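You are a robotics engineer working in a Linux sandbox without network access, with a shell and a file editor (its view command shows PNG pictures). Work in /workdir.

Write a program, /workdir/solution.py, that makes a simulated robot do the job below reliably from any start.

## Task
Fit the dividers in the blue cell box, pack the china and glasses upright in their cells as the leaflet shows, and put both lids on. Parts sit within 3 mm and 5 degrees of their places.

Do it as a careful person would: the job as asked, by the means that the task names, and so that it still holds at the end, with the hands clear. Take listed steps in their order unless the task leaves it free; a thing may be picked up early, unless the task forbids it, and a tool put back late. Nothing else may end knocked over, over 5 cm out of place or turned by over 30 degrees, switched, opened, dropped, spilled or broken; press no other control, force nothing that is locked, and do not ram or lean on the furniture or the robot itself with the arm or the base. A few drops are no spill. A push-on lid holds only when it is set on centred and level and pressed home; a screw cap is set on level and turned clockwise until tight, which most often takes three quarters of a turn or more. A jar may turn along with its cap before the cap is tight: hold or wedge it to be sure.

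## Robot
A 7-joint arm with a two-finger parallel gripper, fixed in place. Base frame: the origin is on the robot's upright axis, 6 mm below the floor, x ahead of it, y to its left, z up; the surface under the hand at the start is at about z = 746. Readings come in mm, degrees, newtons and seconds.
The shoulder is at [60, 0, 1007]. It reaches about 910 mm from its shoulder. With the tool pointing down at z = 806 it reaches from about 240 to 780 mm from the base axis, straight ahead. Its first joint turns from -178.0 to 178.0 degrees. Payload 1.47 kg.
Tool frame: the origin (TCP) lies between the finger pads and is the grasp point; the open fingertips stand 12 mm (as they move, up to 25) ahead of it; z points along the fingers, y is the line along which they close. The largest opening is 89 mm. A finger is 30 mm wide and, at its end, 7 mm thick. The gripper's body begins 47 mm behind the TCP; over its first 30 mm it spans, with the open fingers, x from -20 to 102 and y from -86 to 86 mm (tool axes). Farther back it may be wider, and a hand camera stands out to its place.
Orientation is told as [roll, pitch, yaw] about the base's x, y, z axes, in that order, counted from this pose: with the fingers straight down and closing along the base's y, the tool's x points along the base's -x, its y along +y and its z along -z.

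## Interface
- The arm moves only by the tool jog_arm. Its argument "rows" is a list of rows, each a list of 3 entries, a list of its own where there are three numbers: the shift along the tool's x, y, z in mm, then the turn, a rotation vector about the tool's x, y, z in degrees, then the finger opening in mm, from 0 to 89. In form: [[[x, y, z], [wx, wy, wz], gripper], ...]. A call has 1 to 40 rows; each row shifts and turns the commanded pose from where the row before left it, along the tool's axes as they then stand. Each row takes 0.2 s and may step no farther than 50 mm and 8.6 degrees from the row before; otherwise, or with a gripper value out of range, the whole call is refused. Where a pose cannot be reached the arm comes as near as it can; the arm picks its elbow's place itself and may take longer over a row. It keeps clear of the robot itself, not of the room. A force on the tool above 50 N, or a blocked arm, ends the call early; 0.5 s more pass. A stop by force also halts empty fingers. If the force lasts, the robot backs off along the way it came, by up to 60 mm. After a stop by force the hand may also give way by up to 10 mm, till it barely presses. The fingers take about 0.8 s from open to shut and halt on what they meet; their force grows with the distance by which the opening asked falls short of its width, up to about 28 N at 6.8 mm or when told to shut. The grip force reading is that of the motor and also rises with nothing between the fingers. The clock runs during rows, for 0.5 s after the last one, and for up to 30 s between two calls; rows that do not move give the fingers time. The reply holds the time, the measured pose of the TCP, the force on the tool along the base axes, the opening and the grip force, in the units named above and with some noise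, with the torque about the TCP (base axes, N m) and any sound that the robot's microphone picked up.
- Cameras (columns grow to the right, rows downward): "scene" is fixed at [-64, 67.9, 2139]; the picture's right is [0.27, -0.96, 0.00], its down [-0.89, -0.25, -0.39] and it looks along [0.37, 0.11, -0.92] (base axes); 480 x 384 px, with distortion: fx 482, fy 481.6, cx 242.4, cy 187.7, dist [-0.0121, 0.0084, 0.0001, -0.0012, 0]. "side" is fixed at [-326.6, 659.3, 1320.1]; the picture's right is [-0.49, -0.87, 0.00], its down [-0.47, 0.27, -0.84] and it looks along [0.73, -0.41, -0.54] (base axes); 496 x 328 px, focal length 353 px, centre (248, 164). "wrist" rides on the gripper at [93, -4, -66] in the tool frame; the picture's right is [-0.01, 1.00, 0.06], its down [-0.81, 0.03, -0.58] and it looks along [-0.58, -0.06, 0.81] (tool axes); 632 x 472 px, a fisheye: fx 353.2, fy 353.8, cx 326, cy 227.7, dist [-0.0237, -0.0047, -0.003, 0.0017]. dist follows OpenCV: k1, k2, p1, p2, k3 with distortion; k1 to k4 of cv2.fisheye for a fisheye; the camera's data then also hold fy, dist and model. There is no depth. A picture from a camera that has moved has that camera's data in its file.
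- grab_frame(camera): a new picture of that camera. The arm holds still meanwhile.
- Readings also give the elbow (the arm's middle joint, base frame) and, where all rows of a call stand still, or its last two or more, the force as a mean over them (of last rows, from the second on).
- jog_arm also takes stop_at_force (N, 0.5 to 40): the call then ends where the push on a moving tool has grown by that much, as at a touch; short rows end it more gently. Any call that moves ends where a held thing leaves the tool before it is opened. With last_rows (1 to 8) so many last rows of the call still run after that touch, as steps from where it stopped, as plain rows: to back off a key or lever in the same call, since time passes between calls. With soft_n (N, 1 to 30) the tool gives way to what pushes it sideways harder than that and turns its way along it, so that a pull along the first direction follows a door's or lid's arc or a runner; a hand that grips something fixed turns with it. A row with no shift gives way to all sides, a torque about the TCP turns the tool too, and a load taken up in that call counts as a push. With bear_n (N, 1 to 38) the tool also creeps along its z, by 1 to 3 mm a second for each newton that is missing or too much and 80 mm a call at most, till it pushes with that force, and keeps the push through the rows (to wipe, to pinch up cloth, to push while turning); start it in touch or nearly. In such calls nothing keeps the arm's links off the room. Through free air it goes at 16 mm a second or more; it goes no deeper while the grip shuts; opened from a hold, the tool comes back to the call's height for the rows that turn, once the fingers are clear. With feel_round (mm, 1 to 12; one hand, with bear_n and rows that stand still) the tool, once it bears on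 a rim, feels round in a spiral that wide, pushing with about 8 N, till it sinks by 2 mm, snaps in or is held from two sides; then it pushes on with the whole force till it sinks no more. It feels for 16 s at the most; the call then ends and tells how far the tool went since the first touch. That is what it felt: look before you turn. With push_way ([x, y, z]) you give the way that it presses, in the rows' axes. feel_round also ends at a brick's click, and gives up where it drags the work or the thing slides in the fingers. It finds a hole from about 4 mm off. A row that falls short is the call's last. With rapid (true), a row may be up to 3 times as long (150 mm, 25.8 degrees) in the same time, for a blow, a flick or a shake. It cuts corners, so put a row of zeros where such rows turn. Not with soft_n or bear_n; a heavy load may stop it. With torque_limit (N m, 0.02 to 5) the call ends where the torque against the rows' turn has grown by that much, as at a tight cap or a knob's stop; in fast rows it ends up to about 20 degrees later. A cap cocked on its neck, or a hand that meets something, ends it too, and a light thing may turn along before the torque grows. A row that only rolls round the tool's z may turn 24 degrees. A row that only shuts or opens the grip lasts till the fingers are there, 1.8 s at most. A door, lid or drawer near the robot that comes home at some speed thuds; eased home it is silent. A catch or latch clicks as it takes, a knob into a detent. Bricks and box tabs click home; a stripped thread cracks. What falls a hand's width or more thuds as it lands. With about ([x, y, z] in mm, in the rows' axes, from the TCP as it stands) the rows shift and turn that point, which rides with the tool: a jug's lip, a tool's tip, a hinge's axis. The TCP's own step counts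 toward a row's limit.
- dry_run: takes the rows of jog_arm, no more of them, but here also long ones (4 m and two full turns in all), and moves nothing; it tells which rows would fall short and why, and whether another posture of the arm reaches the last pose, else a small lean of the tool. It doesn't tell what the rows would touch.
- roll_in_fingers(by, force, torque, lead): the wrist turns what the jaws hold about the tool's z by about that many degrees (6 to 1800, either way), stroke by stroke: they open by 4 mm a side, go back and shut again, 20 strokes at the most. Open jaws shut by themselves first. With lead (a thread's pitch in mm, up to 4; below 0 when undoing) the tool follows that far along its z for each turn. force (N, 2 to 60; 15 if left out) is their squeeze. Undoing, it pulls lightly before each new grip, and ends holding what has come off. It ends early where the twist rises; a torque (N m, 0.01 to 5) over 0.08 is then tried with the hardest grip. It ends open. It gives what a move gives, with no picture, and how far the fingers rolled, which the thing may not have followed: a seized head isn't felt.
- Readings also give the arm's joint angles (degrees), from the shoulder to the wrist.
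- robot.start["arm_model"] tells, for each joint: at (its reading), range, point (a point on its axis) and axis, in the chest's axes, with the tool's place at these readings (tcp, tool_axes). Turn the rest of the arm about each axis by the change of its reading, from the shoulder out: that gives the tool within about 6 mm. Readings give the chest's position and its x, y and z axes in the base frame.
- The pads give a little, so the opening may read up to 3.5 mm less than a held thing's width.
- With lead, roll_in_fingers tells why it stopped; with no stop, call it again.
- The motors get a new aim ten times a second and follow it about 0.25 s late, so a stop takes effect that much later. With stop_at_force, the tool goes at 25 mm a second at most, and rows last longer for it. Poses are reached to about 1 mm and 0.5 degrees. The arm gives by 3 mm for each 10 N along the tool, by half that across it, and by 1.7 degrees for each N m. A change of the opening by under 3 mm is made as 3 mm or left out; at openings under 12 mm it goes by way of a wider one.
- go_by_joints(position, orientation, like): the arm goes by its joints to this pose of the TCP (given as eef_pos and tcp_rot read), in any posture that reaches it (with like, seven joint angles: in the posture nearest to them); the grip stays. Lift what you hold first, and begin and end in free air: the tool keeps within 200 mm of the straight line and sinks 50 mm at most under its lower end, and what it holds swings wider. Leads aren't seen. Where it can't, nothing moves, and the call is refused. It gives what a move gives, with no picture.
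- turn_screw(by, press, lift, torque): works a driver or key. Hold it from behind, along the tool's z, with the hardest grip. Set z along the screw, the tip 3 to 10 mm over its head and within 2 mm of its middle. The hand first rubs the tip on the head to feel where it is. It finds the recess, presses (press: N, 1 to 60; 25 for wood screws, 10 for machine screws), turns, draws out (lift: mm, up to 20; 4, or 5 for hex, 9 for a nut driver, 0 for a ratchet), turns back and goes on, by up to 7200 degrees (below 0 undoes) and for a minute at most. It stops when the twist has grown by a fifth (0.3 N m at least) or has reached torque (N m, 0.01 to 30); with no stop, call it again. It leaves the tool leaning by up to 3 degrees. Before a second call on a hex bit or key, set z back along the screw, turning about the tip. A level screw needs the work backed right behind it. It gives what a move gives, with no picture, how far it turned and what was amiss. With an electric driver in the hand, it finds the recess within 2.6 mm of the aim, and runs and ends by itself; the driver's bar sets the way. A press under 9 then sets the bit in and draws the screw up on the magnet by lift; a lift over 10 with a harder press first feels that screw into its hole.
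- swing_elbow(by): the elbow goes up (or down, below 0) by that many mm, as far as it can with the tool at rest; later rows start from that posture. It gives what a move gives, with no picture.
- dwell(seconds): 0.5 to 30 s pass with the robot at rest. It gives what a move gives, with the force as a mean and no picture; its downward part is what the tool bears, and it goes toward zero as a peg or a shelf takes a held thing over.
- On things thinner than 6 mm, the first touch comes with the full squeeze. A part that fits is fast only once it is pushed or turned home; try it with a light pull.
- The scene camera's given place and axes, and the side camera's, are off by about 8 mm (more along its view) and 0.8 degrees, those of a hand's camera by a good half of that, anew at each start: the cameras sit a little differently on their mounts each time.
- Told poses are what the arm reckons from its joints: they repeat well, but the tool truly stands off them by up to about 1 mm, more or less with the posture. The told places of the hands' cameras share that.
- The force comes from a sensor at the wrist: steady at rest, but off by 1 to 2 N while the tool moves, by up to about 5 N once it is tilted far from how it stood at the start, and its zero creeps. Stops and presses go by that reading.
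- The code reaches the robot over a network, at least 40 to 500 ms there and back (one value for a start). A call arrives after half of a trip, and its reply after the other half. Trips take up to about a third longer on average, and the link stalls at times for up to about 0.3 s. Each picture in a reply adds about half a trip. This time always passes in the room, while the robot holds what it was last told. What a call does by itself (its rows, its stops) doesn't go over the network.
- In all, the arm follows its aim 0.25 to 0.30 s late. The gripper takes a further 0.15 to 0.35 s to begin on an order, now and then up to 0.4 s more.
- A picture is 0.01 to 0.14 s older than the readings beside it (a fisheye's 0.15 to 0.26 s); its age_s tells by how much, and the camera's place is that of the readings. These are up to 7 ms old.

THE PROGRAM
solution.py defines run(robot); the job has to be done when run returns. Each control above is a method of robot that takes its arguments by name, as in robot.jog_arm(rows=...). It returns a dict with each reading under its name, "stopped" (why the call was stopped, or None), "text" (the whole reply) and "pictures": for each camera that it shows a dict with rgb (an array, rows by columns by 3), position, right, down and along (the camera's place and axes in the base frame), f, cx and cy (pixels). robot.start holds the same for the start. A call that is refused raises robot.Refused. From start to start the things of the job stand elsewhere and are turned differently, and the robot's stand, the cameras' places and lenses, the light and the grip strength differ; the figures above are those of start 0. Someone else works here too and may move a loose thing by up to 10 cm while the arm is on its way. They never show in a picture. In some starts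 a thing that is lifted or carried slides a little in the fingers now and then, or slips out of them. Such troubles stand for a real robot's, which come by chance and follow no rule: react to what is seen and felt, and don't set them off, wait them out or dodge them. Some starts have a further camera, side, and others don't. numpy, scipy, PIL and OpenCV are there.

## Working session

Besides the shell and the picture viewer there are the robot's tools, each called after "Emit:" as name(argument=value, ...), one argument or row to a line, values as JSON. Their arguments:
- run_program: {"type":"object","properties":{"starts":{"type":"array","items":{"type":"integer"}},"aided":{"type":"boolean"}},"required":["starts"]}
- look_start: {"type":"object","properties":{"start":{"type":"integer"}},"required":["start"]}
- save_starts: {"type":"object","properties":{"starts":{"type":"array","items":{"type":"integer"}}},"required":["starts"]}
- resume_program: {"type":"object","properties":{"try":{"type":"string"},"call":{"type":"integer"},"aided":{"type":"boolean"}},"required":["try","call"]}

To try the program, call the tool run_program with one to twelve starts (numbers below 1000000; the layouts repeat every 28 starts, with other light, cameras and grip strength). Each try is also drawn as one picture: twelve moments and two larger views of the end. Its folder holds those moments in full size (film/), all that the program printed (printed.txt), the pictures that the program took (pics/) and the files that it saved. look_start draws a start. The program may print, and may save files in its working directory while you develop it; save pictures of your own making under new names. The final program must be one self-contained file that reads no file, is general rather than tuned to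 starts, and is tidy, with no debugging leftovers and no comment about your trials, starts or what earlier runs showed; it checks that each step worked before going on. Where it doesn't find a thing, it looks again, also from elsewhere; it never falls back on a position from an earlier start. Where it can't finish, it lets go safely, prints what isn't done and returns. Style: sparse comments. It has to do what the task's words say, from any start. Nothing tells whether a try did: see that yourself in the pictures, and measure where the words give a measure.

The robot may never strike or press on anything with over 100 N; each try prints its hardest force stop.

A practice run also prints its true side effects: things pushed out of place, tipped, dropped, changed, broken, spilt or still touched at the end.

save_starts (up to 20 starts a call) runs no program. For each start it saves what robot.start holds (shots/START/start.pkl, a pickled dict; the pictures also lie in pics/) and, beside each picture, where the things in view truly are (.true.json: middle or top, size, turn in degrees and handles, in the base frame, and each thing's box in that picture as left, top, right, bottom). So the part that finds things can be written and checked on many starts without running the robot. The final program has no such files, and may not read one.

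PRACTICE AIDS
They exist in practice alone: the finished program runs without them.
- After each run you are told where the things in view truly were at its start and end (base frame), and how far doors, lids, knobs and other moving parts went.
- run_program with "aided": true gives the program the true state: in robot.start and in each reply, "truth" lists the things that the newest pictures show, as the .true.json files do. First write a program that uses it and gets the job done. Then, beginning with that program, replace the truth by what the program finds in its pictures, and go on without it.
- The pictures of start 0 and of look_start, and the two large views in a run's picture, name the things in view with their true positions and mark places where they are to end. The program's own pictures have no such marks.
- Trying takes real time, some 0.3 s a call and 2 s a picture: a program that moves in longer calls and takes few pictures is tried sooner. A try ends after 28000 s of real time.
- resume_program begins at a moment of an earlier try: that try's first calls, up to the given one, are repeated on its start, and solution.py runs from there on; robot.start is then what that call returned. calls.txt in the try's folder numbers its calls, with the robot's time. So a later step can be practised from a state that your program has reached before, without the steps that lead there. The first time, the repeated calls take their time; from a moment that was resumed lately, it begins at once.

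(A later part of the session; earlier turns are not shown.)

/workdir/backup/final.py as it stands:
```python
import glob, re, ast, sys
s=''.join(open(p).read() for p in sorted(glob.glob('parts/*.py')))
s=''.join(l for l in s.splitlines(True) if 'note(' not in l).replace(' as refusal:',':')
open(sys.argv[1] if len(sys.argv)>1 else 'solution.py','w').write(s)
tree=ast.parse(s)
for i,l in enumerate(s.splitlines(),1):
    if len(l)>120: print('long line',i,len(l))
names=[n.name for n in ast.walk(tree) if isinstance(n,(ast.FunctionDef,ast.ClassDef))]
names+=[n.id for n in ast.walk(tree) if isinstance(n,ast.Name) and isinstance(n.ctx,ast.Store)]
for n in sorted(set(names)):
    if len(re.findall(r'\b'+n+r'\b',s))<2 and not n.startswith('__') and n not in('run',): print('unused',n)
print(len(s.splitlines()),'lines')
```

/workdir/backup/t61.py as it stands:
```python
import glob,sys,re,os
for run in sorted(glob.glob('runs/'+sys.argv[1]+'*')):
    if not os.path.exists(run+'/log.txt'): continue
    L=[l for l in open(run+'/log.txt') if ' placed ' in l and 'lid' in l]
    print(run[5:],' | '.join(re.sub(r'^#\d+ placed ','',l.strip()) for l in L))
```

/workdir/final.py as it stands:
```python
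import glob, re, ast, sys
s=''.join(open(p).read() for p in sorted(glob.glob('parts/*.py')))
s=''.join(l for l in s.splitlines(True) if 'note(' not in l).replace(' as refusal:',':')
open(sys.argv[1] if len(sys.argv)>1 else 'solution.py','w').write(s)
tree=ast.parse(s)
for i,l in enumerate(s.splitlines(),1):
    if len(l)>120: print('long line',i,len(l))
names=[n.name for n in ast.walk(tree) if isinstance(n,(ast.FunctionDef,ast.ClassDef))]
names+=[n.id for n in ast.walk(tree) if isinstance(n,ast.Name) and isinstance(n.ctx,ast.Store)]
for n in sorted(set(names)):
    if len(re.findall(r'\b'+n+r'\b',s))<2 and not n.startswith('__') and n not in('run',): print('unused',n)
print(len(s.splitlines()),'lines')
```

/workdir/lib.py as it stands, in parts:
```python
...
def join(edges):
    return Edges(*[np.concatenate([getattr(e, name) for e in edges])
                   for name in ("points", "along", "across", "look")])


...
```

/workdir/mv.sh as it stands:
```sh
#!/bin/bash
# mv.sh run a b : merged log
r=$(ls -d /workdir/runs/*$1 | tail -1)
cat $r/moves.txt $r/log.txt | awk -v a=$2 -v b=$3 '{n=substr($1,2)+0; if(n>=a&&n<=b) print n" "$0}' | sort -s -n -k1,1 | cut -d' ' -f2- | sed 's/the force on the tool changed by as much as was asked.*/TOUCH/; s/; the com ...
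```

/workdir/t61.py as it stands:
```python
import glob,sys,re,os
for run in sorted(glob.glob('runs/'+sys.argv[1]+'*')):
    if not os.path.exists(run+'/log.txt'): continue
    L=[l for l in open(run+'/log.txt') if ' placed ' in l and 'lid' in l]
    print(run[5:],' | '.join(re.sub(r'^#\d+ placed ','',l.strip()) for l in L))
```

Emit:
run_program(
  starts=[145,146,140,144],
)

```text
start 145: the program ran to its end; ended at 1137 s after 656 calls; force stops 0; side effects: none; picture: runs/040_start145/film.png
truly, at the start (base frame, mm): long divider middle [552.0, 151.0, 759.0], turned 138.0 degrees; long divider middle [518.0, 114.0, 759.0], turned 138.0 degrees; short divider middle [535.0, 132.0, 759.0], turned 138.0 degrees; short divider middle [502.0, 95.0, 759.0], turned 138.0 degrees; short divider middle [459.0, 69.0, 753.0], turned 126.0 degrees; cordial glass middle [181.0, 448.0, 769.0], turned -58.0 degrees; cordial glass middle [113.0, 512.0, 769.0], turned 163.0 degrees; cordial glass middle [70.0, 634.0, 769.0], turned 20.0 degrees; cordial glass middle [160.0, 383.0, 769.0], turned 157.0 degrees; egg cup middle [269.0, 552.0, 763.0], turned 8.0 degrees; egg cup middle [32.0, 760.0, 763.0], turned 93.0 degrees; egg cup middle [301.0, 267.0, 763.0], turned -116.0 degrees; egg cup middle [303.0, 602.0, 763.0], turned -53.0 degrees; salt shaker middle [-84.0, 617.0, 767.0], turned -17.0 degrees; pepper shaker middle [-21.0, 533.0, 767.0], turned 38.0 degrees; posy vase middle [217.0, 710.0, 770.0], turned -104.0 degrees
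truly, at the end (base frame, mm): long divider middle [404.0, 417.0, 758.0], turned -50.0 degrees; long divider middle [363.0, 383.0, 758.0], turned -50.0 degrees; short divider middle [349.0, 441.0, 758.0], turned -140.0 degrees; short divider middle [418.0, 358.0, 758.0], turned -140.0 degrees; short divider middle [383.0, 400.0, 758.0], turned -140.0 degrees; cordial glass middle [477.0, 373.0, 774.0], turned -36.0 degrees; cordial glass middle [443.0, 414.0, 774.0], turned 171.0 degrees; cordial glass middle [408.0, 456.0, 774.0], turned 29.0 degrees; cordial glass middle [374.0, 498.0, 774.0], turned 135.0 degrees; egg cup middle [366.0, 420.0, 767.0], turned 29.0 degrees; egg cup middle [436.0, 338.0, 767.0], turned 87.0 degrees; egg cup middle [401.0, 379.0, 767.0], turned -76.0 degrees; egg cup middle [332.0, 463.0, 767.0], turned -74.0 degrees; salt shaker middle [290.0, 428.0, 772.0], turned -54.0 degrees; pepper shaker middle [325.0, 385.0, 772.0], turned 1.0 degrees; posy vase middle [360.0, 343.0, 775.0], turned -140.0 degrees

start 146: the program ran to its end; ended at 1246 s after 662 calls; force stops 0; side effects: none; picture: runs/040_start146/film.png
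truly, at the start (base frame, mm): long divider middle [713.0, -117.0, 770.0], turned 121.0 degrees; long divider middle [669.0, -143.0, 770.0], turned 121.0 degrees; short divider middle [691.0, -130.0, 770.0], turned 121.0 degrees; short divider middle [646.0, -157.0, 770.0], turned 121.0 degrees; short divider middle [624.0, -170.0, 770.0], turned 121.0 degrees; cordial glass middle [378.0, 274.0, 781.0], turned 28.0 degrees; cordial glass middle [389.0, 582.0, 781.0], turned -107.0 degrees; cordial glass middle [442.0, 537.0, 781.0], turned 35.0 degrees; cordial glass middle [760.0, 302.0, 781.0], turned -155.0 degrees; egg cup middle [216.0, 569.0, 774.0], turned -168.0 degrees; egg cup middle [519.0, 450.0, 774.0], turned -118.0 degrees; egg cup middle [396.0, 440.0, 774.0], turned 141.0 degrees; egg cup middle [315.0, 485.0, 774.0], turned 88.0 degrees; salt shaker middle [416.0, 325.0, 779.0], turned -117.0 degrees; pepper shaker middle [655.0, 401.0, 779.0], turned -68.0 degrees; posy vase middle [521.0, 347.0, 781.0], turned -72.0 degrees
truly, at the end (base frame, mm): long divider middle [652.0, 208.0, 769.0], turned 114.0 degrees; long divider middle [602.0, 185.0, 769.0], turned 114.0 degrees; short divider middle [627.0, 196.0, 769.0], turned -156.0 degrees; short divider middle [649.0, 145.0, 769.0], turned -156.0 degrees; short divider middle [604.0, 247.0, 769.0], turned 24.0 degrees; cordial glass middle [644.0, 296.0, 786.0], turned 12.0 degrees; cordial glass middle [689.0, 193.0, 786.0], turned 162.0 degrees; cordial glass middle [667.0, 245.0, 786.0], turned -57.0 degrees; cordial glass middle [713.0, 142.0, 786.0], turned 144.0 degrees; egg cup middle [661.0, 119.0, 779.0], turned 10.0 degrees; egg cup middle [593.0, 273.0, 779.0], turned -134.0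 degrees; egg cup middle [616.0, 222.0, 779.0], turned 65.0 degrees; egg cup middle [638.0, 171.0, 779.0], turned 102.0 degrees; salt shaker middle [541.0, 251.0, 784.0], turned -134.0 degrees; pepper shaker middle [564.0, 199.0, 784.0], turned -99.0 degrees; posy vase middle [587.0, 148.0, 786.0], turned -89.0 degrees
#616 REGRASP box lid

start 140: the program ran to its end; ended at 1285 s after 666 calls; force stops 0; side effects: none; picture: runs/040_start140/film.png
truly, at the start (base frame, mm): long divider middle [715.0, 5.0, 767.0], turned 147.0 degrees; long divider middle [676.0, -48.0, 773.0], turned 150.0 degrees; short divider middle [688.0, -26.0, 773.0], turned 150.0 degrees; short divider middle [664.0, -69.0, 773.0], turned 150.0 degrees; short divider middle [651.0, -91.0, 773.0], turned 150.0 degrees; cordial glass middle [65.0, 391.0, 783.0], turned 171.0 degrees; cordial glass middle [412.0, 535.0, 783.0], turned 15.0 degrees; cordial glass middle [465.0, 450.0, 783.0], turned -88.0 degrees; cordial glass middle [119.0, 371.0, 783.0], turned 140.0 degrees; egg cup middle [275.0, 514.0, 776.0], turned 153.0 degrees; egg cup middle [369.0, 157.0, 776.0], turned 105.0 degrees; egg cup middle [222.0, 436.0, 776.0], turned -40.0 degrees; egg cup middle [306.0, 651.0, 776.0], turned 26.0 degrees; salt shaker middle [66.0, 524.0, 781.0], turned -124.0 degrees; pepper shaker middle [357.0, 371.0, 781.0], turned -38.0 degrees; posy vase middle [256.0, 254.0, 784.0], turned -122.0 degrees
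truly, at the end (base frame, mm): long divider middle [495.0, 279.0, 772.0], turned 157.0 degrees; long divider middle [474.0, 230.0, 772.0], turned 157.0 degrees; short divider middle [484.0, 255.0, 772.0], turned -113.0 degrees; short divider middle [435.0, 276.0, 772.0], turned -114.0 degrees; short divider middle [534.0, 233.0, 772.0], turned -114.0 degrees; cordial glass middle [531.0, 293.0, 788.0], turned 60.0 degrees; cordial glass middle [433.0, 337.0, 788.0], turned -5.0 degrees; cordial glass middle [482.0, 315.0, 788.0], turned -115.0 degrees; cordial glass middle [582.0, 272.0, 788.0], turned 75.0 degrees; egg cup middle [510.0, 244.0, 781.0], turned 102.0 degrees; egg cup middle [460.0, 266.0, 781.0], turned -170.0 degrees; egg cup middle [559.0, 224.0, 781.0], turned -92.0 degrees; egg cup middle [411.0, 288.0, 781.0], turned 21.0 degrees; salt shaker middle [390.0, 238.0, 786.0], turned -174.0 degrees; pepper shaker middle [439.0, 216.0, 786.0], turned -58.0 degrees; posy vase middle [489.0, 194.0, 788.0], turned -142.0 degrees
#247 GONE glass [465.7 450.5 876.7]

start 144: the program ran to its end; ended at 1214 s after 726 calls; force stops 0; side effects: none; picture: runs/040_start144/film.png
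truly, at the start (base frame, mm): long divider middle [681.0, 106.0, 759.0], turned 149.0 degrees; long divider middle [655.0, 64.0, 759.0], turned 149.0 degrees; short divider middle [668.0, 85.0, 759.0], turned 149.0 degrees; short divider middle [642.0, 43.0, 759.0], turned 149.0 degrees; short divider middle [632.0, -1.0, 753.0], turned 155.0 degrees; cordial glass middle [154.0, 559.0, 769.0], turned -172.0 degrees; cordial glass middle [30.0, 422.0, 769.0], turned -115.0 degrees; cordial glass middle [350.0, 220.0, 769.0], turned 95.0 degrees; cordial glass middle [255.0, 250.0, 769.0], turned -9.0 degrees; egg cup middle [-29.0, 537.0, 762.0], turned 38.0 degrees; egg cup middle [304.0, 551.0, 762.0], turned -129.0 degrees; egg cup middle [230.0, 503.0, 762.0], turned 121.0 degrees; egg cup middle [176.0, 441.0, 762.0], turned -44.0 degrees; salt shaker middle [271.0, 670.0, 767.0], turned 89.0 degrees; pepper shaker middle [81.0, 470.0, 767.0], turned -34.0 degrees; posy vase middle [275.0, 460.0, 769.0], turned -146.0 degrees
truly, at the end (base frame, mm): long divider middle [477.0, 327.0, 758.0], turned 136.0 degrees; long divider middle [439.0, 289.0, 758.0], turned 136.0 degrees; short divider middle [420.0, 345.0, 758.0], turned -134.0 degrees; short divider middle [496.0, 271.0, 758.0], turned -134.0 degrees; short divider middle [458.0, 308.0, 758.0], turned -134.0 degrees; cordial glass middle [515.0, 328.0, 774.0], turned 98.0 degrees; cordial glass middle [439.0, 402.0, 774.0], turned -160.0 degrees; cordial glass middle [554.0, 290.0, 774.0], turned 45.0 degrees; cordial glass middle [476.0, 365.0, 774.0], turned -81.0 degrees; egg cup middle [516.0, 252.0, 767.0], turned -69.0 degrees; egg cup middle [476.0, 289.0, 767.0], turned -20.0 degrees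; egg cup middle [439.0, 325.0, 767.0], turned -35.0 degrees; egg cup middle [401.0, 364.0, 767.0], turned -79.0 degrees; salt shaker middle [363.0, 326.0, 771.0], turned 67.0 degrees; pepper shaker middle [402.0, 288.0, 771.0], turned -99.0 degrees; posy vase middle [440.0, 250.0, 774.0], turned -177.0 degrees
#78 WARN high long divider 35.48
#174 WARN high short divider 35.51
#256 SLID glass [-0.2 -0.2 9.7] [0.2 -0.4 0.0] 0.83
#260 SLID glass [-0.2 -1.9 -2.8] [1.7 0.3 0.0] 0.76
#287 SLID glass [0.4 0.5 11.6] [-0.5 0.0 -0.0] 0.79
#306 WARN correct glass [1.6 -1.1 0.0]
#442 GONE egg cup [-29.0 536.4 802.1]
#468 SLID egg cup [0.6 -0.4 -6.1] [0.4 0.3 -0.0] 0.90
#679 REGRASP box lid
```

```bash
cd /workdir && cat > chk.py <<'EOF'
import sys,numpy as np
from scipy.optimize import linear_sum_assignment
cols=(-1.5,-.5,.5,1.5)
G=[[(0,.5),(0,-.5)],[(0,0),(-1,0),(1,0)],[(c,1) for c in cols],[(c,0) for c in cols],[(-1.5,-1)],[(-.5,-1)],[(.5,-1)]]
N='LL SSS GGGG EEEE s p v'.replace(' ','')
for l in sys.stdin:
    w=l.split()
    if not w: continue
    P=np.array(w[1:],float).reshape(-1,2)@[1,1j]
    c=P[:5].mean(); a=(P[5:9].mean()-c)/1j
    for it in range(2):
        M=[];k=0
        for g in G:
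            g=np.array(g)@[1,1j]; p=P[k:k+len(g)]; k+=len(g)
            M+=list(g[linear_sum_assignment(abs(p[:,None]-(c+a*g)))[1]])
        M=np.array(M)
        # the dividers' cross positions fix the box; all parts give turn and size
        A=np.c_[np.ones(16),M]; (c,a)=np.linalg.lstsq(A,P,rcond=None)[0]
        e=(P-c-a*M)/(a/abs(a)); c=c+(e[2:5].real.mean()+1j*e[:2].imag.mean())*a/abs(a)
    e=(P-c-a*M)/(a/abs(a))
    print(w[0],'pitch %.1f'%abs(a),'max %.1f'%abs(e).max(),' '.join(f'{n}{abs(x):.1f}' for n,x in zip(N,e)))
EOF
cp chk.py backup/; python3 chk.py <<'EOF'
145 404 417 363 383 349 441 418 358 383 400 477 373 443 414 408 456 374 498 366 420 436 338 401 379 332 463 290 428 325 385 360 343
146 652 208 602 185 627 196 649 145 604 247 644 296 689 193 667 245 713 142 661 119 593 273 616 222 638 171 541 251 564 199 587 148
140 495 279 474 230 484 255 435 276 534 233 531 293 433 337 482 315 582 272 510 244 460 266 559 224 411 288 390 238 439 216 489 194
144 477 327 439 289 420 345 496 271 458 308 515 328 439 402 554 290 476 365 516 252 476 289 439 325 401 364 363 326 402 288 440 250
EOF
python3 t61.py 040; ./mv.sh 040_start144 66 100 170; ./mv.sh 040_start144 250 312 170
```

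```text
145 pitch 54.3 max 1.4 L0.5 L0.6 S0.6 S0.5 S0.6 G0.9 G0.4 G0.5 G1.3 E0.7 E0.6 E0.1 E0.9 s0.5 p1.0 v1.4
146 pitch 56.1 max 0.9 L0.9 L0.6 S0.2 S0.9 S0.7 G0.4 G0.9 G0.4 G0.4 E0.3 E0.2 E0.3 E0.7 s0.9 p0.4 v0.3
140 pitch 53.9 max 2.0 L0.3 L0.5 S0.5 S0.2 S0.3 G0.5 G1.5 G0.9 G2.0 E1.0 E0.8 E1.8 E1.4 s1.5 p1.0 v1.6
144 pitch 53.6 max 1.7 L0.3 L0.3 S0.5 S0.5 S0.0 G0.6 G1.2 G1.1 G0.3 E0.5 E1.2 E1.7 E0.5 s0.2 p0.7 v1.0
040_start140 pot lid [0.3 0.0 3.0] [0.3 0.2 -3.0] [0.0 0.0 0.0] 0.99 | box lid [0.2 -0.6 0.3] [0.3 0.6 -0.1] [-0.1 0.1 0.2] 0.70
040_start144 pot lid [-0.2 0.3 4.0] [0.2 -0.2 -4.0] [0.0 0.0 0.0] 0.98 | box lid [-0.7 0.5 0.4] [0.7 0.5 -0.4] [-0.3 -0.0 0.1] 0.68
040_start145 pot lid [0.4 -0.3 3.1] [-0.3 0.4 -3.1] [0.0 0.0 0.0] 0.98 | box lid [-0.2 0.1 0.5] [0.4 0.1 -0.3] [-0.2 0.1 0.2] 0.71
040_start146 pot lid [0.3 -0.1 2.5] [-0.1 0.3 -2.5] [0.0 0.0 0.0] 0.99 | box lid [-0.0 1.0 0.2] [0.0 1.0 -0.2] [-0.1 0.0 0.0] 0.65
#66 t=120.5 [680.5,107.4,887.3] [-0.1,0,149.0] F=[0.2,-0.1,-0.5] T=[0,0.02,0.0] gap=3.6 gf=23.3 q=[8,35,3,81,-2,64,42.0]  
#68 t=123.5 [478,328.1,886.4] [0.2,0.1,135.2] F=[0.1,0.3,-0.4] T=[-0.06,0,0.0] gap=3.6 gf=23.3 q=[31,17,8,110,-3,54,85.0]  
#69 t=124.3 [479.4,327.8,886.3] [0.2,0.1,135.2] F=[-0.2,0.3,-0.2] T=[-0.06,-0.04,0.0] gap=3.6 gf=23.7 q=[31,17,8,109,-3,54,85.0]  
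#70 box [-0.2 0.5 0.0] -0.07 0.93 0.87
#71 t=125.7 [479.4,327.8,886.3] [-0.2,-0.3,135.2] F=[0.2,0.4,-0.1] T=[-0.07,0.02,-0.01] gap=3.6 gf=23.8 q=[31,17,8,110,-2,54,84.0]  
#72 t=126.5 [479.4,327.8,886.3] [-0.2,-0.3,135.2] F=[0.2,0.3,-0.1] T=[-0.05,0.03,-0.01] gap=3.6 gf=23.9 q=[31,17,8,110,-2,54,84.0]  
#73 t=129.5 [478.7,327.4,836.5] [-0.2,0.4,135.2] F=[0.1,0.1,0.0] T=[-0.02,0.01,0.0] gap=3.6 gf=23.4 q=[32,21,7,113,-4,46,86.0]  
#74 box [-0.2 0.1 0.2] 0.05 0.93 0.76
#75 t=130.6 [478.8,328.9,835.7] [-0.2,0.4,135.2] F=[0,0.3,0.0] T=[-0.06,0,0.0] gap=3.6 gf=23.5 q=[32,21,7,113,-4,46,86.0]  
#76 t=131.7 [479.3,328.4,836.7] [-0.2,-0.3,135.2] F=[0.1,0.1,-0.2] T=[-0.03,0.01,0.0] gap=3.6 gf=24.2 q=[31,21,7,112,-3,47,85.0]  
#77 t=132.7 [479.3,328,836.4] [0.2,0.1,135.7] F=[-0.1,0.3,-0.4] T=[-0.05,-0.02,-0.01] gap=3.6 gf=23.9 q=[31,21,7,112,-4,47,85.0]  
#78 t=135.4 [479.8,327.7,821.4] [0.2,0.1,135.7] F=[-0.1,-0.2,0.8] T=[-0.02,0.01,-0.02] gap=3.6 gf=23.9 q=[29,23,9,113,-5,45,86.0] row 11: TOUCH
#78 lowered 6 [0.8 -0.4 35.5] [-0.1 -0.2 0.8] True
#78 WARN high long divider 35.48
#79 t=136.8 [478.8,327.7,837.0] [0.1,0.1,135.7] F=[0.1,0.1,-0.5] T=[-0.03,0.01,-0.01] gap=3.6 gf=24.0 q=[29,21,10,112,-5,47,86.0]  
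#80 t=137.8 [478.6,327.5,835.6] [-0.2,-0.3,135.2] F=[0.2,0.1,-0.3] T=[-0.03,0.02,0.0] gap=3.6 gf=23.8 q=[29,21,10,113,-4,46,86.0]  
#81 box [-0.5 -0.1 0.1] 0.04 0.94 0.75
#82 t=138.9 [478.5,328.8,835.5] [-0.2,-0.3,135.2] F=[-0.1,0.1,-0.3] T=[-0.03,-0.02,0.0] gap=3.6 gf=23.5 q=[29,21,10,112,-4,46,86.0]  
#83 t=140.0 [478.5,328.6,836.6] [-0.3,0.4,135.2] F=[0.1,0.2,-0.2] T=[-0.04,0.01,0.0] gap=3.6 gf=23.9 q=[29,21,10,113,-5,46,87.0]  
#84 t=146.2 [479.3,328.5,785.7] [-0.3,0.1,135.2] F=[-0.3,-0.1,1.0] T=[-0.1,-0.08,-0.03] gap=3.9 gf=23.8 q=[30,27,9,114,-6,40,87.0] row 28: TOUCH
#84 lowered 6 [0.7 0.1 -0.3] [-0.3 -0.1 1.0] True
#85 t=148.9 [479.5,328.6,785.7] [-0.3,0.1,135.2] F=[0.1,0,-0.2] T=[-0.01,0,0.0] gap=3.6 gf=24.4 q=[30,27,9,114,-6,40,87.0] row 11: TOUCH
#85 lowered 16.00 [0.9 0.2 -0.3] [0.1 0.0 -0.2] True
#86 t=150.6 [479.5,328.7,785.7] [-0.3,0.1,135.2] F=[0,-0.1,-0.0] T=[0,-0.01,0.0] gap=14.0 gf=0.0 q=[30,27,9,114,-6,40,87.0]  
#87 t=152.2 [478.8,328.4,810.1] [-0.3,0.1,135.2] F=[0,0.1,-0.4] T=[-0.02,0,0.0] gap=14.0 gf=0.1 q=[30,24,9,114,-6,43,87.0]  
#88 t=153.4 [478.1,329.1,862.3] [-0.3,0.1,135.2] F=[0,-0.4,-0.3] T=[0.04,0.01,-0.01] gap=14.0 gf=0.0 q=[29,19,10,111,-4,50,86.0]  
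#89 t=157.7 [482,321.9,954.2] [0.1,0.1,-130.7] F=[-0.1,0,-0.2] T=[-0.02,-0.02,-0.01] gap=88.9 gf=0.1 q=[18,13,21,104,-5,64,-8.0]  
#90 t=158.5 [482,321.9,953.9] [0.1,0.1,-130.8] F=[0,0.1,-0.2] T=[-0.02,-0.02,0.0] gap=88.9 gf=0.1 q=[18,13,21,104,-5,64,-8.0]  
#92 t=162.6 [469.9,229.3,925.3] [-0.3,20,-33.5] F=[-0.1,0.1,-0.5] T=[0,-0.01,-0.01] gap=88.9 gf=0.0 q=[1,12,22,110,13,71,-129.0]  
#93 t=163.4 [469.8,229.6,925.6] [-0.3,20,-33.5] F=[0,0,0.1] T=[-0.01,-0.01,0.0] gap=88.9 gf=0.1 q=[1,12,22,110,13,71,-129.0]  
#94 box [0.7 -0.2 -0.2] -0.03 0.95 0.94
#94 placed long divider [1.2 0.5 -0.1] [1.2 -0.5 0.1] [-0.0 -0.0 -0.0] 0.86
#94 grip long divider 71.02 [597.9 6.0 786.1 142.9 0.0 0.0 -0.0]
#95 t=170.0 [655,63.4,862.0] [-0.2,-0.2,148.9] F=[0.1,0.2,0.1] T=[-0.05,0.01,0.0] gap=88.9 gf=0.2 q=[12,31,-7,93,5,57,34.0]  
#96 t=170.8 [654.8,63.5,863.2] [0.2,0.1,149.0] F=[0,0.4,-0.3] T=[-0.08,0,0.0] gap=88.9 gf=0.2 q=[12,31,-7,93,4,57,35.0]  
#97 sight long divider [654.9 64.4 737.7] [0.2 1.3 0.0] -0.27 0.86 1.00
#98 t=172.6 [654.7,64.1,861.8] [-0.2,-0.2,148.9] F=[0.1,0.3,-0.1] T=[-0.05,0.01,0.0] gap=12.5 gf=0.0 q=[12,31,-7,93,5,57,34.0]  
#99 t=176.4 [654.9,64.3,786.4] [0.3,0.1,148.4] F=[0.2,0.1,-0.3] T=[-0.03,0.03,0.0] gap=12.5 gf=0.2 q=[12,37,-7,96,5,48,35.0]  
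#100 sight long divider [654.8 64.8 737.7] [-0.1 0.4 0.0] -0.14 0.79 0.65
#250 t=444.4 [254.5,249.8,811.8] [-0.4,0,-128.1] F=[0.5,-0.1,-0.1] T=[0,0.06,-0.02] gap=48.9 gf=0.1 q=[34,-13,19,159,8,33,-6.0]  
#251 sight glass [254.2 249.9 732.3] [-0.1 0.2 0.4] 0.01 0.81 1.00
#252 t=445.6 [254.5,250.1,812.1] [0.4,0,-127.6] F=[0.4,-0.1,0.0] T=[0.01,0.05,-0.02] gap=48.9 gf=0.2 q=[34,-13,19,159,7,33,-5.0]  
#253 t=447.4 [254.5,250.1,812.2] [0.3,0,-127.6] F=[0.3,-0.1,0.2] T=[0.02,0.07,-0.02] gap=34.3 gf=26.2 q=[34,-13,19,159,7,33,-5.0]  
#254 closed 34.30 36.13 [-0.3 -0.6 79.9] [0.0 0.0 80.0] [0.3 -0.1 0.2]
#255 t=452.6 [254,250.3,918.5] [0.4,0,-127.6] F=[0.4,0.1,-0.7] T=[-0.02,0.05,-0.02] gap=33.5 gf=26.0 q=[36,-28,16,151,9,57,-7.0]  
#256 hold glass [-0.2 -0.2 9.7] [0.2 -0.4 0.0] 0.21 0.83 33.50
#256 SLID glass [-0.2 -0.2 9.7] [0.2 -0.4 0.0] 0.83
#257 t=455.0 [254,250,928.1] [0.4,0.1,-127.6] F=[0.4,0.1,-0.6] T=[-0.02,0.04,-0.02] gap=33.3 gf=25.7 q=[36,-29,16,150,9,58,-7.0]  
#258 t=457.9 [477,363.7,926.8] [0.3,0.2,166.3] F=[0.9,0.2,0.0] T=[-0.04,0.12,-0.01] gap=33.3 gf=25.8 q=[26,19,17,101,-6,62,59.0]  
#259 t=458.7 [475.7,364.7,927.8] [0.3,0.2,166.3] F=[0.3,0,-0.3] T=[-0.02,0.03,-0.02] gap=33.3 gf=25.7 q=[26,18,17,101,-6,62,59.0]  
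#260 hold glass [-0.2 -1.9 -2.8] [1.7 0.3 0.0] 0.43 0.76 33.30
#260 SLID glass [-0.2 -1.9 -2.8] [1.7 0.3 0.0] 0.76
#260 box [-0.0 0.3 0.1] 0.01 0.92 0.71
#261 t=461.6 [477.4,364.7,924.7] [2.2,0.2,166.3] F=[0.3,0.1,-0.6] T=[-0.03,0.03,-0.01] gap=33.3 gf=25.3 q=[27,20,17,99,-8,64,60.0]  
#262 t=462.5 [477.5,365.3,924.4] [2.1,0.2,166.3] F=[0.2,0,-0.6] T=[-0.01,0.01,-0.01] gap=33.3 gf=25.5 q=[27,20,17,98,-8,64,60.0]  
#263 t=465.6 [477.2,365,873.7] [2.1,0.2,166.3] F=[0.4,-0.2,-0.3] T=[0.01,0.05,-0.02] gap=33.3 gf=25.9 q=[28,23,16,102,-9,57,61.0]  
#264 hold glass [-0.4 -0.0 -0.1] [-0.1 0.1 -0.0] 0.77 0.77 33.30
#264 box [-0.2 -0.2 0.1] -0.04 0.89 0.65
#265 t=468.1 [477.2,365.1,874.0] [2.1,0.2,166.3] F=[0.4,-0.2,-0.4] T=[0.02,0.05,-0.02] gap=33.3 gf=25.8 q=[28,23,16,102,-9,57,61.0]  
#266 t=471.3 [477.3,365.1,826.9] [2.1,0.2,166.3] F=[0.2,0.1,0.0] T=[-0.03,0.02,-0.01] gap=33.3 gf=25.5 q=[28,27,15,105,-11,51,62.0]  
#267 t=472.3 [477.3,365.2,827.1] [2.1,0.2,166.3] F=[0.3,0.1,0.0] T=[-0.03,0.02,-0.01] gap=33.3 gf=25.5 q=[28,27,15,105,-11,51,62.0]  
#268 t=473.4 [476.1,365.3,827.1] [2.3,-0.3,166.3] F=[0.3,0.1,-0.1] T=[-0.02,0.03,-0.02] gap=33.3 gf=26.2 q=[28,28,15,105,-10,51,62.0]  
#269 t=475.5 [476.7,365.3,823.4] [2.3,-0.2,166.3] F=[0.3,-0.2,0.1] T=[0.02,0.02,-0.02] gap=33.3 gf=25.9 q=[28,28,15,105,-10,51,62.0] row 8: TOUCH
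#269 lowered 3 [-0.1 -0.0 -0.6] [0.3 -0.2 0.1] True
#270 t=477.1 [476.7,365.3,823.5] [2.3,-0.2,166.3] F=[0.2,-0.1,-0.0] T=[-0.02,0.01,-0.02] gap=40.0 gf=0.1 q=[28,28,15,105,-10,51,62.0]  
#271 t=478.7 [476.6,366.1,848.5] [2.3,-0.2,166.3] F=[0.3,0,-0.2] T=[-0.02,0.03,-0.02] gap=40.0 gf=0.2 q=[28,26,16,104,-10,54,62.0]  
#272 t=479.6 [477.3,365.8,862.3] [2.3,-0.2,166.3] F=[0.5,-0.1,-0.2] T=[-0.01,0.06,-0.02] gap=40.0 gf=0.1 q=[28,25,16,103,-9,56,61.0]  
#273 t=482.2 [411.2,374.3,892.5] [-0.3,19.9,171.0] F=[0.2,0.2,-0.2] T=[-0.05,0.02,-0.04] gap=88.9 gf=0.1 q=[38,8,15,124,-30,42,82.0]  
#274 t=483.0 [411.4,374.5,893.9] [0.2,20.1,171.2] F=[0.4,-0.1,0.2] T=[0,0.06,-0.02] gap=88.9 gf=0.1 q=[38,8,15,124,-30,43,82.0]  
#275 box [0.2 -0.1 0.1] 0.02 0.95 0.91
#275 placed glass [-0.5 -0.4 1.2] [-0.6 0.1 -1.2] [0.0 0.0 0.0] 0.99
#275 grip glass 0.00 [565.4 80.5 811.9 180.0 0.0 0.0 -0.0]
#276 t=487.1 [153.5,558.5,862.1] [0.3,0.1,-99.8] F=[0.4,-0.2,-0.1] T=[0.02,0.06,-0.02] gap=88.9 gf=0.0 q=[49,30,37,102,-21,56,14.0]  
#277 t=487.9 [153.2,558.3,862.4] [-0.3,0,-99.3] F=[0.6,0.1,0.1] T=[-0.03,0.07,-0.01] gap=88.9 gf=0.1 q=[49,30,37,102,-21,56,13.0]  
#278 sight glass [154.1 558.4 731.8] [1.2 0.4 -0.1] -0.00 0.81 1.00
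#279 t=489.7 [154.3,558.5,862.3] [-0.3,0,-99.3] F=[0.4,0.1,0.1] T=[-0.05,0.07,-0.02] gap=48.9 gf=0.2 q=[48,30,37,102,-21,56,13.0]  
#280 t=492.5 [154.2,558.8,811.7] [0.2,0.1,-99.3] F=[0.3,0,0.0] T=[-0.01,0.03,-0.01] gap=48.9 gf=0.0 q=[51,34,34,103,-25,50,16.0]  
#281 sight glass [153.8 558.1 732.2] [-0.3 -0.3 0.3] 0.01 0.79 1.00
#282 t=493.7 [154.3,557.9,812.1] [0.2,0.1,-99.8] F=[0.2,-0.1,-0.1] T=[-0.01,0.03,-0.01] gap=48.9 gf=0.0 q=[50,34,34,104,-25,50,16.0]  
#283 t=494.7 [154.2,558,812.2] [-0.3,0,-99.3] F=[-0.1,0,-0.1] T=[-0.01,-0.03,-0.02] gap=48.9 gf=0.1 q=[50,34,35,104,-24,50,16.0]  
#284 t=496.5 [154.2,558,812.2] [-0.3,0,-99.3] F=[-0,0.1,-0.0] T=[-0.02,-0.02,-0.02] gap=34.1 gf=25.7 q=[50,34,35,104,-24,50,16.0]  
#285 closed 34.10 36.13 [0.1 -0.2 80.0] [0.0 0.0 80.0] [-0.0 0.1 -0.0]
#286 t=501.7 [153.2,558.2,918.2] [-0.3,0,-99.3] F=[0.5,-0.1,-0.6] T=[-0.01,0.06,-0.02] gap=33.5 gf=24.8 q=[48,26,39,98,-17,63,11.0]  
#287 hold glass [0.4 0.5 11.6] [-0.5 0.0 -0.0] 0.18 0.79 33.50
#287 SLID glass [0.4 0.5 11.6] [-0.5 0.0 -0.0] 0.79
#288 t=504.1 [153.2,557.8,929.9] [-0.2,0,-99.3] F=[0.4,-0.3,-0.8] T=[0.02,0.04,-0.02] gap=33.5 gf=24.5 q=[48,25,39,97,-17,65,11.0]  
#289 t=507.8 [513.7,326.1,931.6] [-0.7,0.2,164.5] F=[0.3,-0.1,-0.8] T=[0,0.04,-0.01] gap=33.5 gf=25.3 q=[24,18,13,100,-4,62,54.0]  
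#290 t=508.6 [513.6,325.9,930.0] [-0.7,0.1,164.6] F=[0.3,0.1,-0.6] T=[-0.03,0.03,-0.02] gap=33.5 gf=24.9 q=[24,19,13,100,-4,61,54.0]  
#291 hold glass [-0.0 0.2 -0.5] [-0.0 -0.1 -0.0] 0.71 0.72 33.50
#291 box [0.2 0.3 -0.1] -0.00 0.89 0.65
#292 t=511.4 [514.5,327.2,929.7] [-0.7,0.2,164.6] F=[0.2,0,-0.4] T=[-0.03,0.02,-0.02] gap=33.5 gf=24.8 q=[24,19,13,100,-4,61,54.0]  
#293 t=512.2 [514.4,327.2,929.7] [-0.7,0.2,164.6] F=[0.2,0,-0.6] T=[-0.02,0.02,-0.01] gap=33.5 gf=25.2 q=[24,19,13,100,-4,61,54.0]  
#294 t=515.3 [513.7,326.6,879.1] [-1.2,-0.1,164.6] F=[0.1,0.2,-0.5] T=[-0.05,0.01,-0.02] gap=33.5 gf=24.7 q=[24,22,12,104,-5,54,54.0]  
#295 hold glass [0.1 0.6 -0.7] [-0.1 -0.2 0.0] 0.76 0.79 33.50
#295 box [0.0 -0.2 -0.1] -0.03 0.89 0.75
#296 t=517.8 [513.7,326.6,879.0] [-1.2,-0.1,164.6] F=[0.2,0.1,-0.7] T=[-0.03,0.02,-0.02] gap=33.5 gf=24.7 q=[24,22,12,104,-5,54,54.0]  
#297 t=518.8 [514.7,326.4,879.1] [-0.5,-0.3,164.6] F=[0,-0.2,-0.4] T=[0.02,-0.01,-0.02] gap=33.5 gf=24.9 q=[25,22,12,103,-5,55,54.0]  
#298 t=522.0 [514,326,832.0] [-0.7,0.1,164.6] F=[0.4,0,-0.5] T=[0,0.05,-0.01] gap=33.5 gf=24.9 q=[25,26,12,106,-6,48,55.0]  
#299 t=523.0 [514,326.1,832.1] [-0.7,0.1,164.6] F=[0.3,-0.1,-0.6] T=[0,0.03,-0.01] gap=33.5 gf=25.0 q=[25,26,12,106,-6,48,55.0]  
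#300 t=525.7 [514.3,326.2,825.6] [-0.7,0.1,164.6] F=[0.3,-0.1,0.2] T=[0.01,0.05,-0.02] gap=33.3 gf=24.5 q=[25,27,12,106,-6,47,55.0] row 10: TOUCH
#300 lowered 3 [0.1 -0.3 -3.2] [0.3 -0.1 0.2] True
#301 t=527.3 [514.3,326.2,825.7] [-0.7,0.1,164.6] F=[0.2,0,-0.0] T=[-0.02,0.02,-0.02] gap=40.3 gf=0.2 q=[25,27,12,106,-6,47,55.0]  
#302 t=528.9 [514.5,326,851.0] [-0.7,0.1,164.6] F=[0.3,-0.1,-0.3] T=[0.01,0.03,-0.02] gap=40.3 gf=0.2 q=[25,24,12,105,-6,50,55.0]  
#303 t=529.8 [514.3,325.9,861.8] [-0.7,0.1,164.6] F=[0.2,-0.1,-0.2] T=[0,0.02,-0.02] gap=40.3 gf=0.1 q=[25,23,12,105,-6,52,55.0]  
#304 t=532.2 [451.5,342.9,893.7] [-0.6,19.9,165.6] F=[0.1,0.5,-0.3] T=[-0.09,0,-0.05] gap=88.9 gf=0.0 q=[37,9,10,123,-28,42,81.0]  
#305 t=533.0 [451.8,342.3,892.5] [0,20,165.3] F=[0.3,0.2,0.0] T=[-0.04,0.03,-0.03] gap=88.9 gf=0.1 q=[37,9,10,122,-29,42,82.0]  
#306 box [0.2 -0.4 -0.4] 0.00 0.92 0.87
#306 placed glass [1.6 -1.1 1.1] [0.9 1.8 -1.2] [0.0 0.0 0.0] 0.98
#306 WARN correct glass [1.6 -1.1 0.0]
#307 t=535.6 [514.7,323.8,861.9] [-0.7,-0.3,164.4] F=[0.1,-0.1,-0.3] T=[0.01,0.01,-0.01] gap=41.1 gf=0.1 q=[25,23,11,105,-5,52,54.0]  
#308 t=536.5 [514.3,324.1,862.1] [-0.7,-0.2,164.4] F=[0.2,-0.2,-0.4] T=[0.02,0.02,-0.01] gap=41.1 gf=0.1 q=[25,23,11,105,-5,52,54.0]  
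#309 t=538.5 [514,324.1,828.8] [-0.7,-0.2,164.5] F=[0.3,0,0.1] T=[-0.01,0.02,-0.01] gap=41.1 gf=0.0 q=[26,26,11,106,-6,47,55.0]  
#310 t=539.5 [514,324.1,829.0] [-0.7,-0.2,164.4] F=[0.2,0,0.0] T=[-0.01,0.02,-0.01] gap=41.1 gf=0.1 q=[26,26,11,106,-6,47,55.0]  
#311 t=541.3 [513.9,324.1,829.0] [-0.9,0.3,164.5] F=[0.1,0.1,-0.1] T=[-0.03,0,-0.01] gap=33.3 gf=25.8 q=[26,26,10,107,-6,47,55.0]  
#312 t=542.5 [515,326.3,829.7] [-0.7,-0.2,165.0] F=[0.2,0,-0.5] T=[-0.02,0.03,-0.01] gap=33.3 gf=25.4 q=[26,26,11,106,-6,48,54.0]  
```

```bash
cd /workdir && for r in runs/040_*; do echo $r; grep -A40 "grip pot " $r/log.txt | grep -v "^#[0-9]* box\|sight\|hold" | cut -c1-130; done; python3 final.py
```

```text
runs/040_start140
#538 grip pot 0.00 [403.0 64.7 814.8 180.0 0.0 0.0 -0.0]
#547 closed 40.30 40.40 [0.2 -0.2 68.9] [0.0 0.0 69.5] [0.1 -0.0 -0.3]
#561 lowered 3 [0.0 -0.1 -0.0] [0.0 -0.2 0.0] True
#567 placed pot [-0.2 -0.5 0.8] [0.5 0.1 -0.8] [0.0 0.0 0.0] 0.96
#570 placed egg cup [0.5 0.7 0.0] [0.7 0.5 -0.0] [0.0 0.0 0.0] 0.99
#573 placed egg cup [0.1 0.5 -0.2] [0.3 0.5 0.2] [0.0 0.0 0.0] 0.98
#576 placed egg cup [0.7 0.3 -0.1] [0.7 0.2 0.1] [0.0 0.0 0.0] 0.98
#579 placed egg cup [0.2 1.3 -0.0] [1.0 -0.8 0.0] [0.0 0.0 0.0] 0.98
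#582 placed salt shaker [0.4 0.7 3.5] [0.8 -0.0 -3.5] [0.0 0.0 0.0] 0.84
#585 placed glass [1.0 0.8 1.4] [1.3 -0.0 -1.4] [0.0 0.0 0.0] 0.98
#588 placed glass [0.3 -0.4 1.4] [0.1 0.5 -1.4] [0.0 0.0 0.0] 0.98
#591 placed glass [1.0 0.4 1.5] [0.8 0.6 -1.5] [0.0 0.0 0.0] 0.98
#594 placed pepper shaker [0.4 0.2 2.4] [0.3 0.2 -2.4] [0.0 0.0 0.0] 0.77
#597 placed vase [1.2 0.3 2.5] [0.9 0.8 -2.5] [0.0 0.0 0.0] 0.99
#600 placed pot [-0.2 -0.5 1.1] [0.5 0.1 -1.1] [0.0 0.0 0.0] 0.98
#603 placed glass [0.4 0.0 1.5] [0.4 0.1 -1.5] [0.0 0.0 0.0] 0.98
#603 grip pot lid 0.00 [442.2 4.4 783.9 180.0 0.0 0.0 0.0]
#612 closed 14.30 14.74 [0.3 -0.1 39.2] [0.0 0.0 38.7] [0.0 -0.1 0.2]
#625 lowered 3 [-0.0 0.4 0.3] [-0.2 -0.2 0.2] True
#626 lowered 8 [0.8 0.5 0.4] [-0.1 -0.2 0.5] True
#632 placed pot lid [0.3 0.0 3.0] [0.3 0.2 -3.0] [0.0 0.0 0.0] 0.99
#632 grip box lid 32.00 [778.3 8.6 838.4 137.2 0.0 32.0 0.0]
#641 closed 15.10 15.20 [-43.6 -0.5 82.5] [-43.9 0.0 82.4] [-0.2 0.1 -0.2]
#654 lowered 6 [0.0 -0.1 1.2] [-0.8 -0.4 0.5] True
#655 lowered 16.00 [-1.2 0.1 0.8] [-0.8 -0.2 1.0] True
#664 placed box lid [0.2 -0.6 0.3] [0.3 0.6 -0.1] [-0.1 0.1 0.2] 0.70
runs/040_start144
#568 grip pot 0.00 [353.7 73.1 801.1 180.0 0.0 0.0 -0.0]
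#577 closed 40.00 40.11 [-0.6 -0.4 69.3] [0.0 0.0 69.2] [-0.3 0.2 -0.1]
#592 lowered 3 [0.2 0.1 0.1] [-0.5 0.4 -0.2] True
#598 placed pot [-0.1 -0.8 0.5] [0.8 0.1 -0.5] [0.0 0.0 0.0] 0.96
#601 placed egg cup [0.0 0.6 -0.2] [0.6 -0.0 0.2] [0.0 0.0 0.0] 0.99
#604 placed egg cup [0.7 -1.0 -0.4] [1.2 0.3 0.4] [0.0 0.0 0.0] 0.98
#607 placed egg cup [-0.8 -1.0 -0.7] [1.3 -0.1 0.7] [0.0 0.0 0.0] 0.99
#610 placed salt shaker [-0.2 0.6 4.9] [0.6 -0.1 -4.9] [0.0 0.0 0.0] 0.88
#613 placed glass [1.4 -0.1 1.1] [-0.1 1.4 -1.1] [0.0 0.0 0.0] 0.99
#616 placed pot [-0.1 -0.8 0.7] [0.8 0.2 -0.7] [0.0 0.0 0.0] 0.98
#619 placed glass [-0.1 -0.5 1.2] [-0.4 0.4 -1.2] [0.0 0.0 0.0] 0.98
#622 placed glass [0.5 0.3 1.0] [0.6 -0.0 -1.0] [0.0 0.0 0.0] 0.98
#625 placed pepper shaker [0.8 -0.1 3.0] [0.2 0.7 -3.0] [0.0 0.0 0.0] 0.86
#628 placed glass [1.0 -0.0 1.1] [0.8 0.5 -1.1] [0.0 0.0 0.0] 0.97
#631 placed vase [0.0 -0.7 1.6] [-0.6 0.2 -1.6] [0.0 0.0 0.0] 0.99
#634 placed egg cup [0.1 0.0 -0.1] [0.1 0.1 0.1] [0.0 0.0 0.0] 0.99
#634 grip pot lid 1.50 [683.6 51.7 770.5 120.0 0.0 0.0 -0.0]
#644 closed 14.30 14.63 [-0.3 0.0 39.2] [0.0 0.0 38.6] [-0.1 0.1 0.1]
#659 lowered 3 [0.3 0.5 2.6] [-0.2 0.1 0.5] True
#660 lowered 8 [0.1 0.7 2.6] [-0.5 0.1 0.5] True
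#663 straighten [-31.9 15.2 60.7 125.8 -18.0 47.6 9.5]
#668 placed pot lid [-0.2 0.3 4.0] [0.2 -0.2 -4.0] [0.0 0.0 0.0] 0.98
#668 grip box lid 112.00 [826.9 17.8 828.0 225.9 11.5 39.9 4.2]
#677 closed 16.90 15.09 [-54.7 -17.2 77.6] [-54.7 -18.1 77.4] [-1.2 0.6 0.5]
#679 REGRASP box lid
#687 lowered 3 [-0.3 -0.4 -0.2] [-1.2 0.2 0.0] True
#690 grip box lid 0.00 [575.8 72.3 825.9 167.7 0.0 0.0 0.0]
#690 straighten [15.7 29.8 65.3 125.7 -98.1 40.9 86.8]
#701 closed 15.10 15.09 [0.5 -0.4 94.2] [0.0 0.0 94.0] [-0.3 0.1 0.2]
#714 lowered 6 [0.8 0.4 1.1] [0.7 0.1 -0.4] True
#715 lowered 16.00 [0.3 0.4 0.6] [0.4 -0.4 -0.8] True
#724 placed box lid [-0.7 0.5 0.4] [0.7 0.5 -0.4] [-0.3 -0.0 0.1] 0.68
runs/040_start145
#527 grip pot 0.00 [377.7 65.2 801.3 180.0 0.0 0.0 -0.0]
#537 closed 39.90 40.45 [0.4 -0.1 69.4] [0.0 0.0 69.6] [-0.4 -0.5 -0.6]
#549 lowered 3 [-0.2 0.4 0.4] [-0.4 -0.3 -0.6] True
#555 placed pot [0.3 0.4 0.9] [0.4 0.3 -0.9] [0.0 0.0 0.0] 0.96
#558 placed egg cup [0.4 0.7 -0.1] [0.2 0.7 0.2] [0.0 0.0 0.0] 0.98
#561 placed egg cup [-0.4 1.1 -0.1] [1.1 -0.3 0.1] [0.0 0.0 0.0] 0.98
#564 placed egg cup [0.1 -0.2 -0.1] [-0.2 -0.1 0.1] [0.0 0.0 0.0] 0.97
#567 placed pot [0.3 0.3 1.0] [0.3 0.3 -1.0] [0.0 0.0 0.0] 0.92
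#570 placed egg cup [-0.4 -0.1 -0.0] [0.3 -0.3 0.0] [0.0 0.0 0.0] 0.97
#573 placed pepper shaker [0.4 -0.9 3.0] [-1.0 0.0 -3.0] [0.0 0.0 0.0] 0.83
#576 placed salt shaker [-0.2 0.4 3.2] [0.4 0.0 -3.2] [0.0 0.0 0.0] 0.86
#579 placed glass [-0.1 1.0 1.2] [1.0 0.1 -1.2] [0.0 0.0 0.0] 0.98
#582 placed glass [-0.3 0.4 1.0] [0.5 0.2 -1.0] [0.0 0.0 0.0] 0.98
#585 placed glass [-0.3 0.4 1.3] [0.5 0.2 -1.3] [0.0 0.0 0.0] 0.99
#588 placed glass [-0.9 0.3 1.0] [0.9 -0.3 -1.0] [0.0 0.0 0.0] 0.98
#591 placed vase [1.0 -0.2 2.1] [0.1 1.0 -2.1] [0.0 0.0 0.0] 0.99
#591 grip pot lid 0.00 [338.1 58.5 770.4 180.0 0.0 0.0 -0.0]
#600 closed 14.40 14.76 [-0.4 -0.1 39.1] [0.0 0.0 38.7] [-0.2 -0.4 -0.6]
#615 lowered 3 [0.1 -0.5 0.0] [-0.2 -0.5 0.1] True
#616 lowered 8 [0.4 -0.2 0.1] [-0.1 -0.2 0.1] True
#622 placed pot lid [0.4 -0.3 3.1] [-0.3 0.4 -3.1] [0.0 0.0 0.0] 0.98
#622 grip box lid 32.00 [763.8 24.1 824.9 235.8 0.0 32.0 -0.0]
#631 closed 15.20 15.22 [-44.4 -0.3 83.0] [-43.9 0.0 82.5] [-0.1 -0.4 -0.3]
#644 lowered 6 [0.3 0.6 1.0] [-0.4 -0.8 -0.2] True
#645 lowered 16.00 [0.4 -0.0 0.9] [-0.5 -1.6 0.5] True
#654 placed box lid [-0.2 0.1 0.5] [0.4 0.1 -0.3] [-0.2 0.1 0.2] 0.71
runs/040_start146
#513 grip pot 0.00 [432.6 7.6 813.7 180.0 0.0 0.0 0.0]
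#522 closed 40.80 41.87 [0.5 0.3 71.0] [0.0 0.0 71.0] [-0.6 -0.2 0.1]
#535 lowered 3 [0.6 0.3 0.7] [-0.5 -0.3 0.4] True
#541 placed pot [0.1 0.3 0.8] [0.3 0.1 -0.8] [0.0 0.0 0.0] 0.93
#544 placed egg cup [0.1 0.0 -0.2] [0.0 0.1 0.2] [0.0 0.0 0.0] 0.99
#547 placed egg cup [0.3 0.4 -0.2] [0.5 -0.1 0.2] [0.0 0.0 0.0] 0.92
#550 placed egg cup [-0.2 0.1 -0.1] [0.2 -0.1 0.1] [0.0 0.0 0.0] 0.96
#553 placed salt shaker [-0.6 0.1 4.1] [0.2 -0.6 -4.1] [0.0 0.0 0.0] 0.87
#556 placed egg cup [0.7 -0.0 -0.4] [0.6 -0.4 0.4] [0.0 0.0 0.0] 0.98
#559 placed pot [0.0 0.3 1.0] [0.3 0.0 -1.0] [0.0 0.0 0.0] 0.99
#562 placed glass [-0.1 -0.1 1.2] [-0.1 -0.1 -1.2] [0.0 0.0 0.0] 0.97
#565 placed pepper shaker [0.4 0.0 4.2] [0.7 0.3 -4.1] [0.0 0.0 0.0] 0.84
#568 placed glass [0.1 0.5 1.0] [0.4 -0.4 -1.0] [0.0 0.0 0.0] 0.98
#571 placed glass [1.3 0.3 1.0] [1.5 0.4 -0.6] [0.0 0.0 0.0] 0.97
#574 placed glass [0.7 -0.6 1.1] [0.2 0.9 -1.1] [0.0 0.0 0.0] 0.97
#577 placed vase [0.2 -0.1 1.7] [-0.1 0.2 -1.7] [0.0 0.0 0.0] 0.98
#577 grip pot lid 0.00 [476.4 2.2 781.9 180.0 0.0 0.0 0.0]
#586 closed 14.90 15.28 [0.3 0.1 39.1] [0.0 0.0 39.2] [-0.8 -0.1 0.0]
#598 lowered 3 [0.3 -0.1 0.0] [-0.6 0.0 0.4] True
#599 lowered 8 [0.8 -0.1 0.1] [-0.7 -0.1 0.5] True
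#605 placed pot lid [0.3 -0.1 2.5] [-0.1 0.3 -2.5] [0.0 0.0 0.0] 0.99
#605 grip box lid 144.00 [789.4 -3.1 840.4 281.9 24.0 -0.0 -0.0]
#614 closed 18.40 15.75 [-0.0 -34.1 90.8] [-0.0 -35.2 91.3] [-0.7 -0.2 -0.0]
#616 REGRASP box lid
#623 lowered 3 [-0.6 1.2 0.3] [-1.1 -0.7 0.8] True
#626 grip box lid 0.00 [637.4 50.6 840.3 174.4 0.0 0.0 -0.0]
#635 closed 15.90 15.75 [-0.2 0.4 97.6] [0.0 0.0 97.6] [-0.9 -0.2 0.1]
#648 lowered 6 [0.5 0.5 1.1] [-0.5 0.0 -0.5] True
#649 lowered 16.00 [0.7 0.4 0.6] [-1.1 -0.2 0.6] True
#655 straighten [-4.2 -1.5 37.0 108.0 -15.7 60.3 -126.9]
#660 placed box lid [-0.0 1.0 0.2] [0.0 1.0 -0.2] [-0.1 0.0 0.0] 0.65
1843 lines
```

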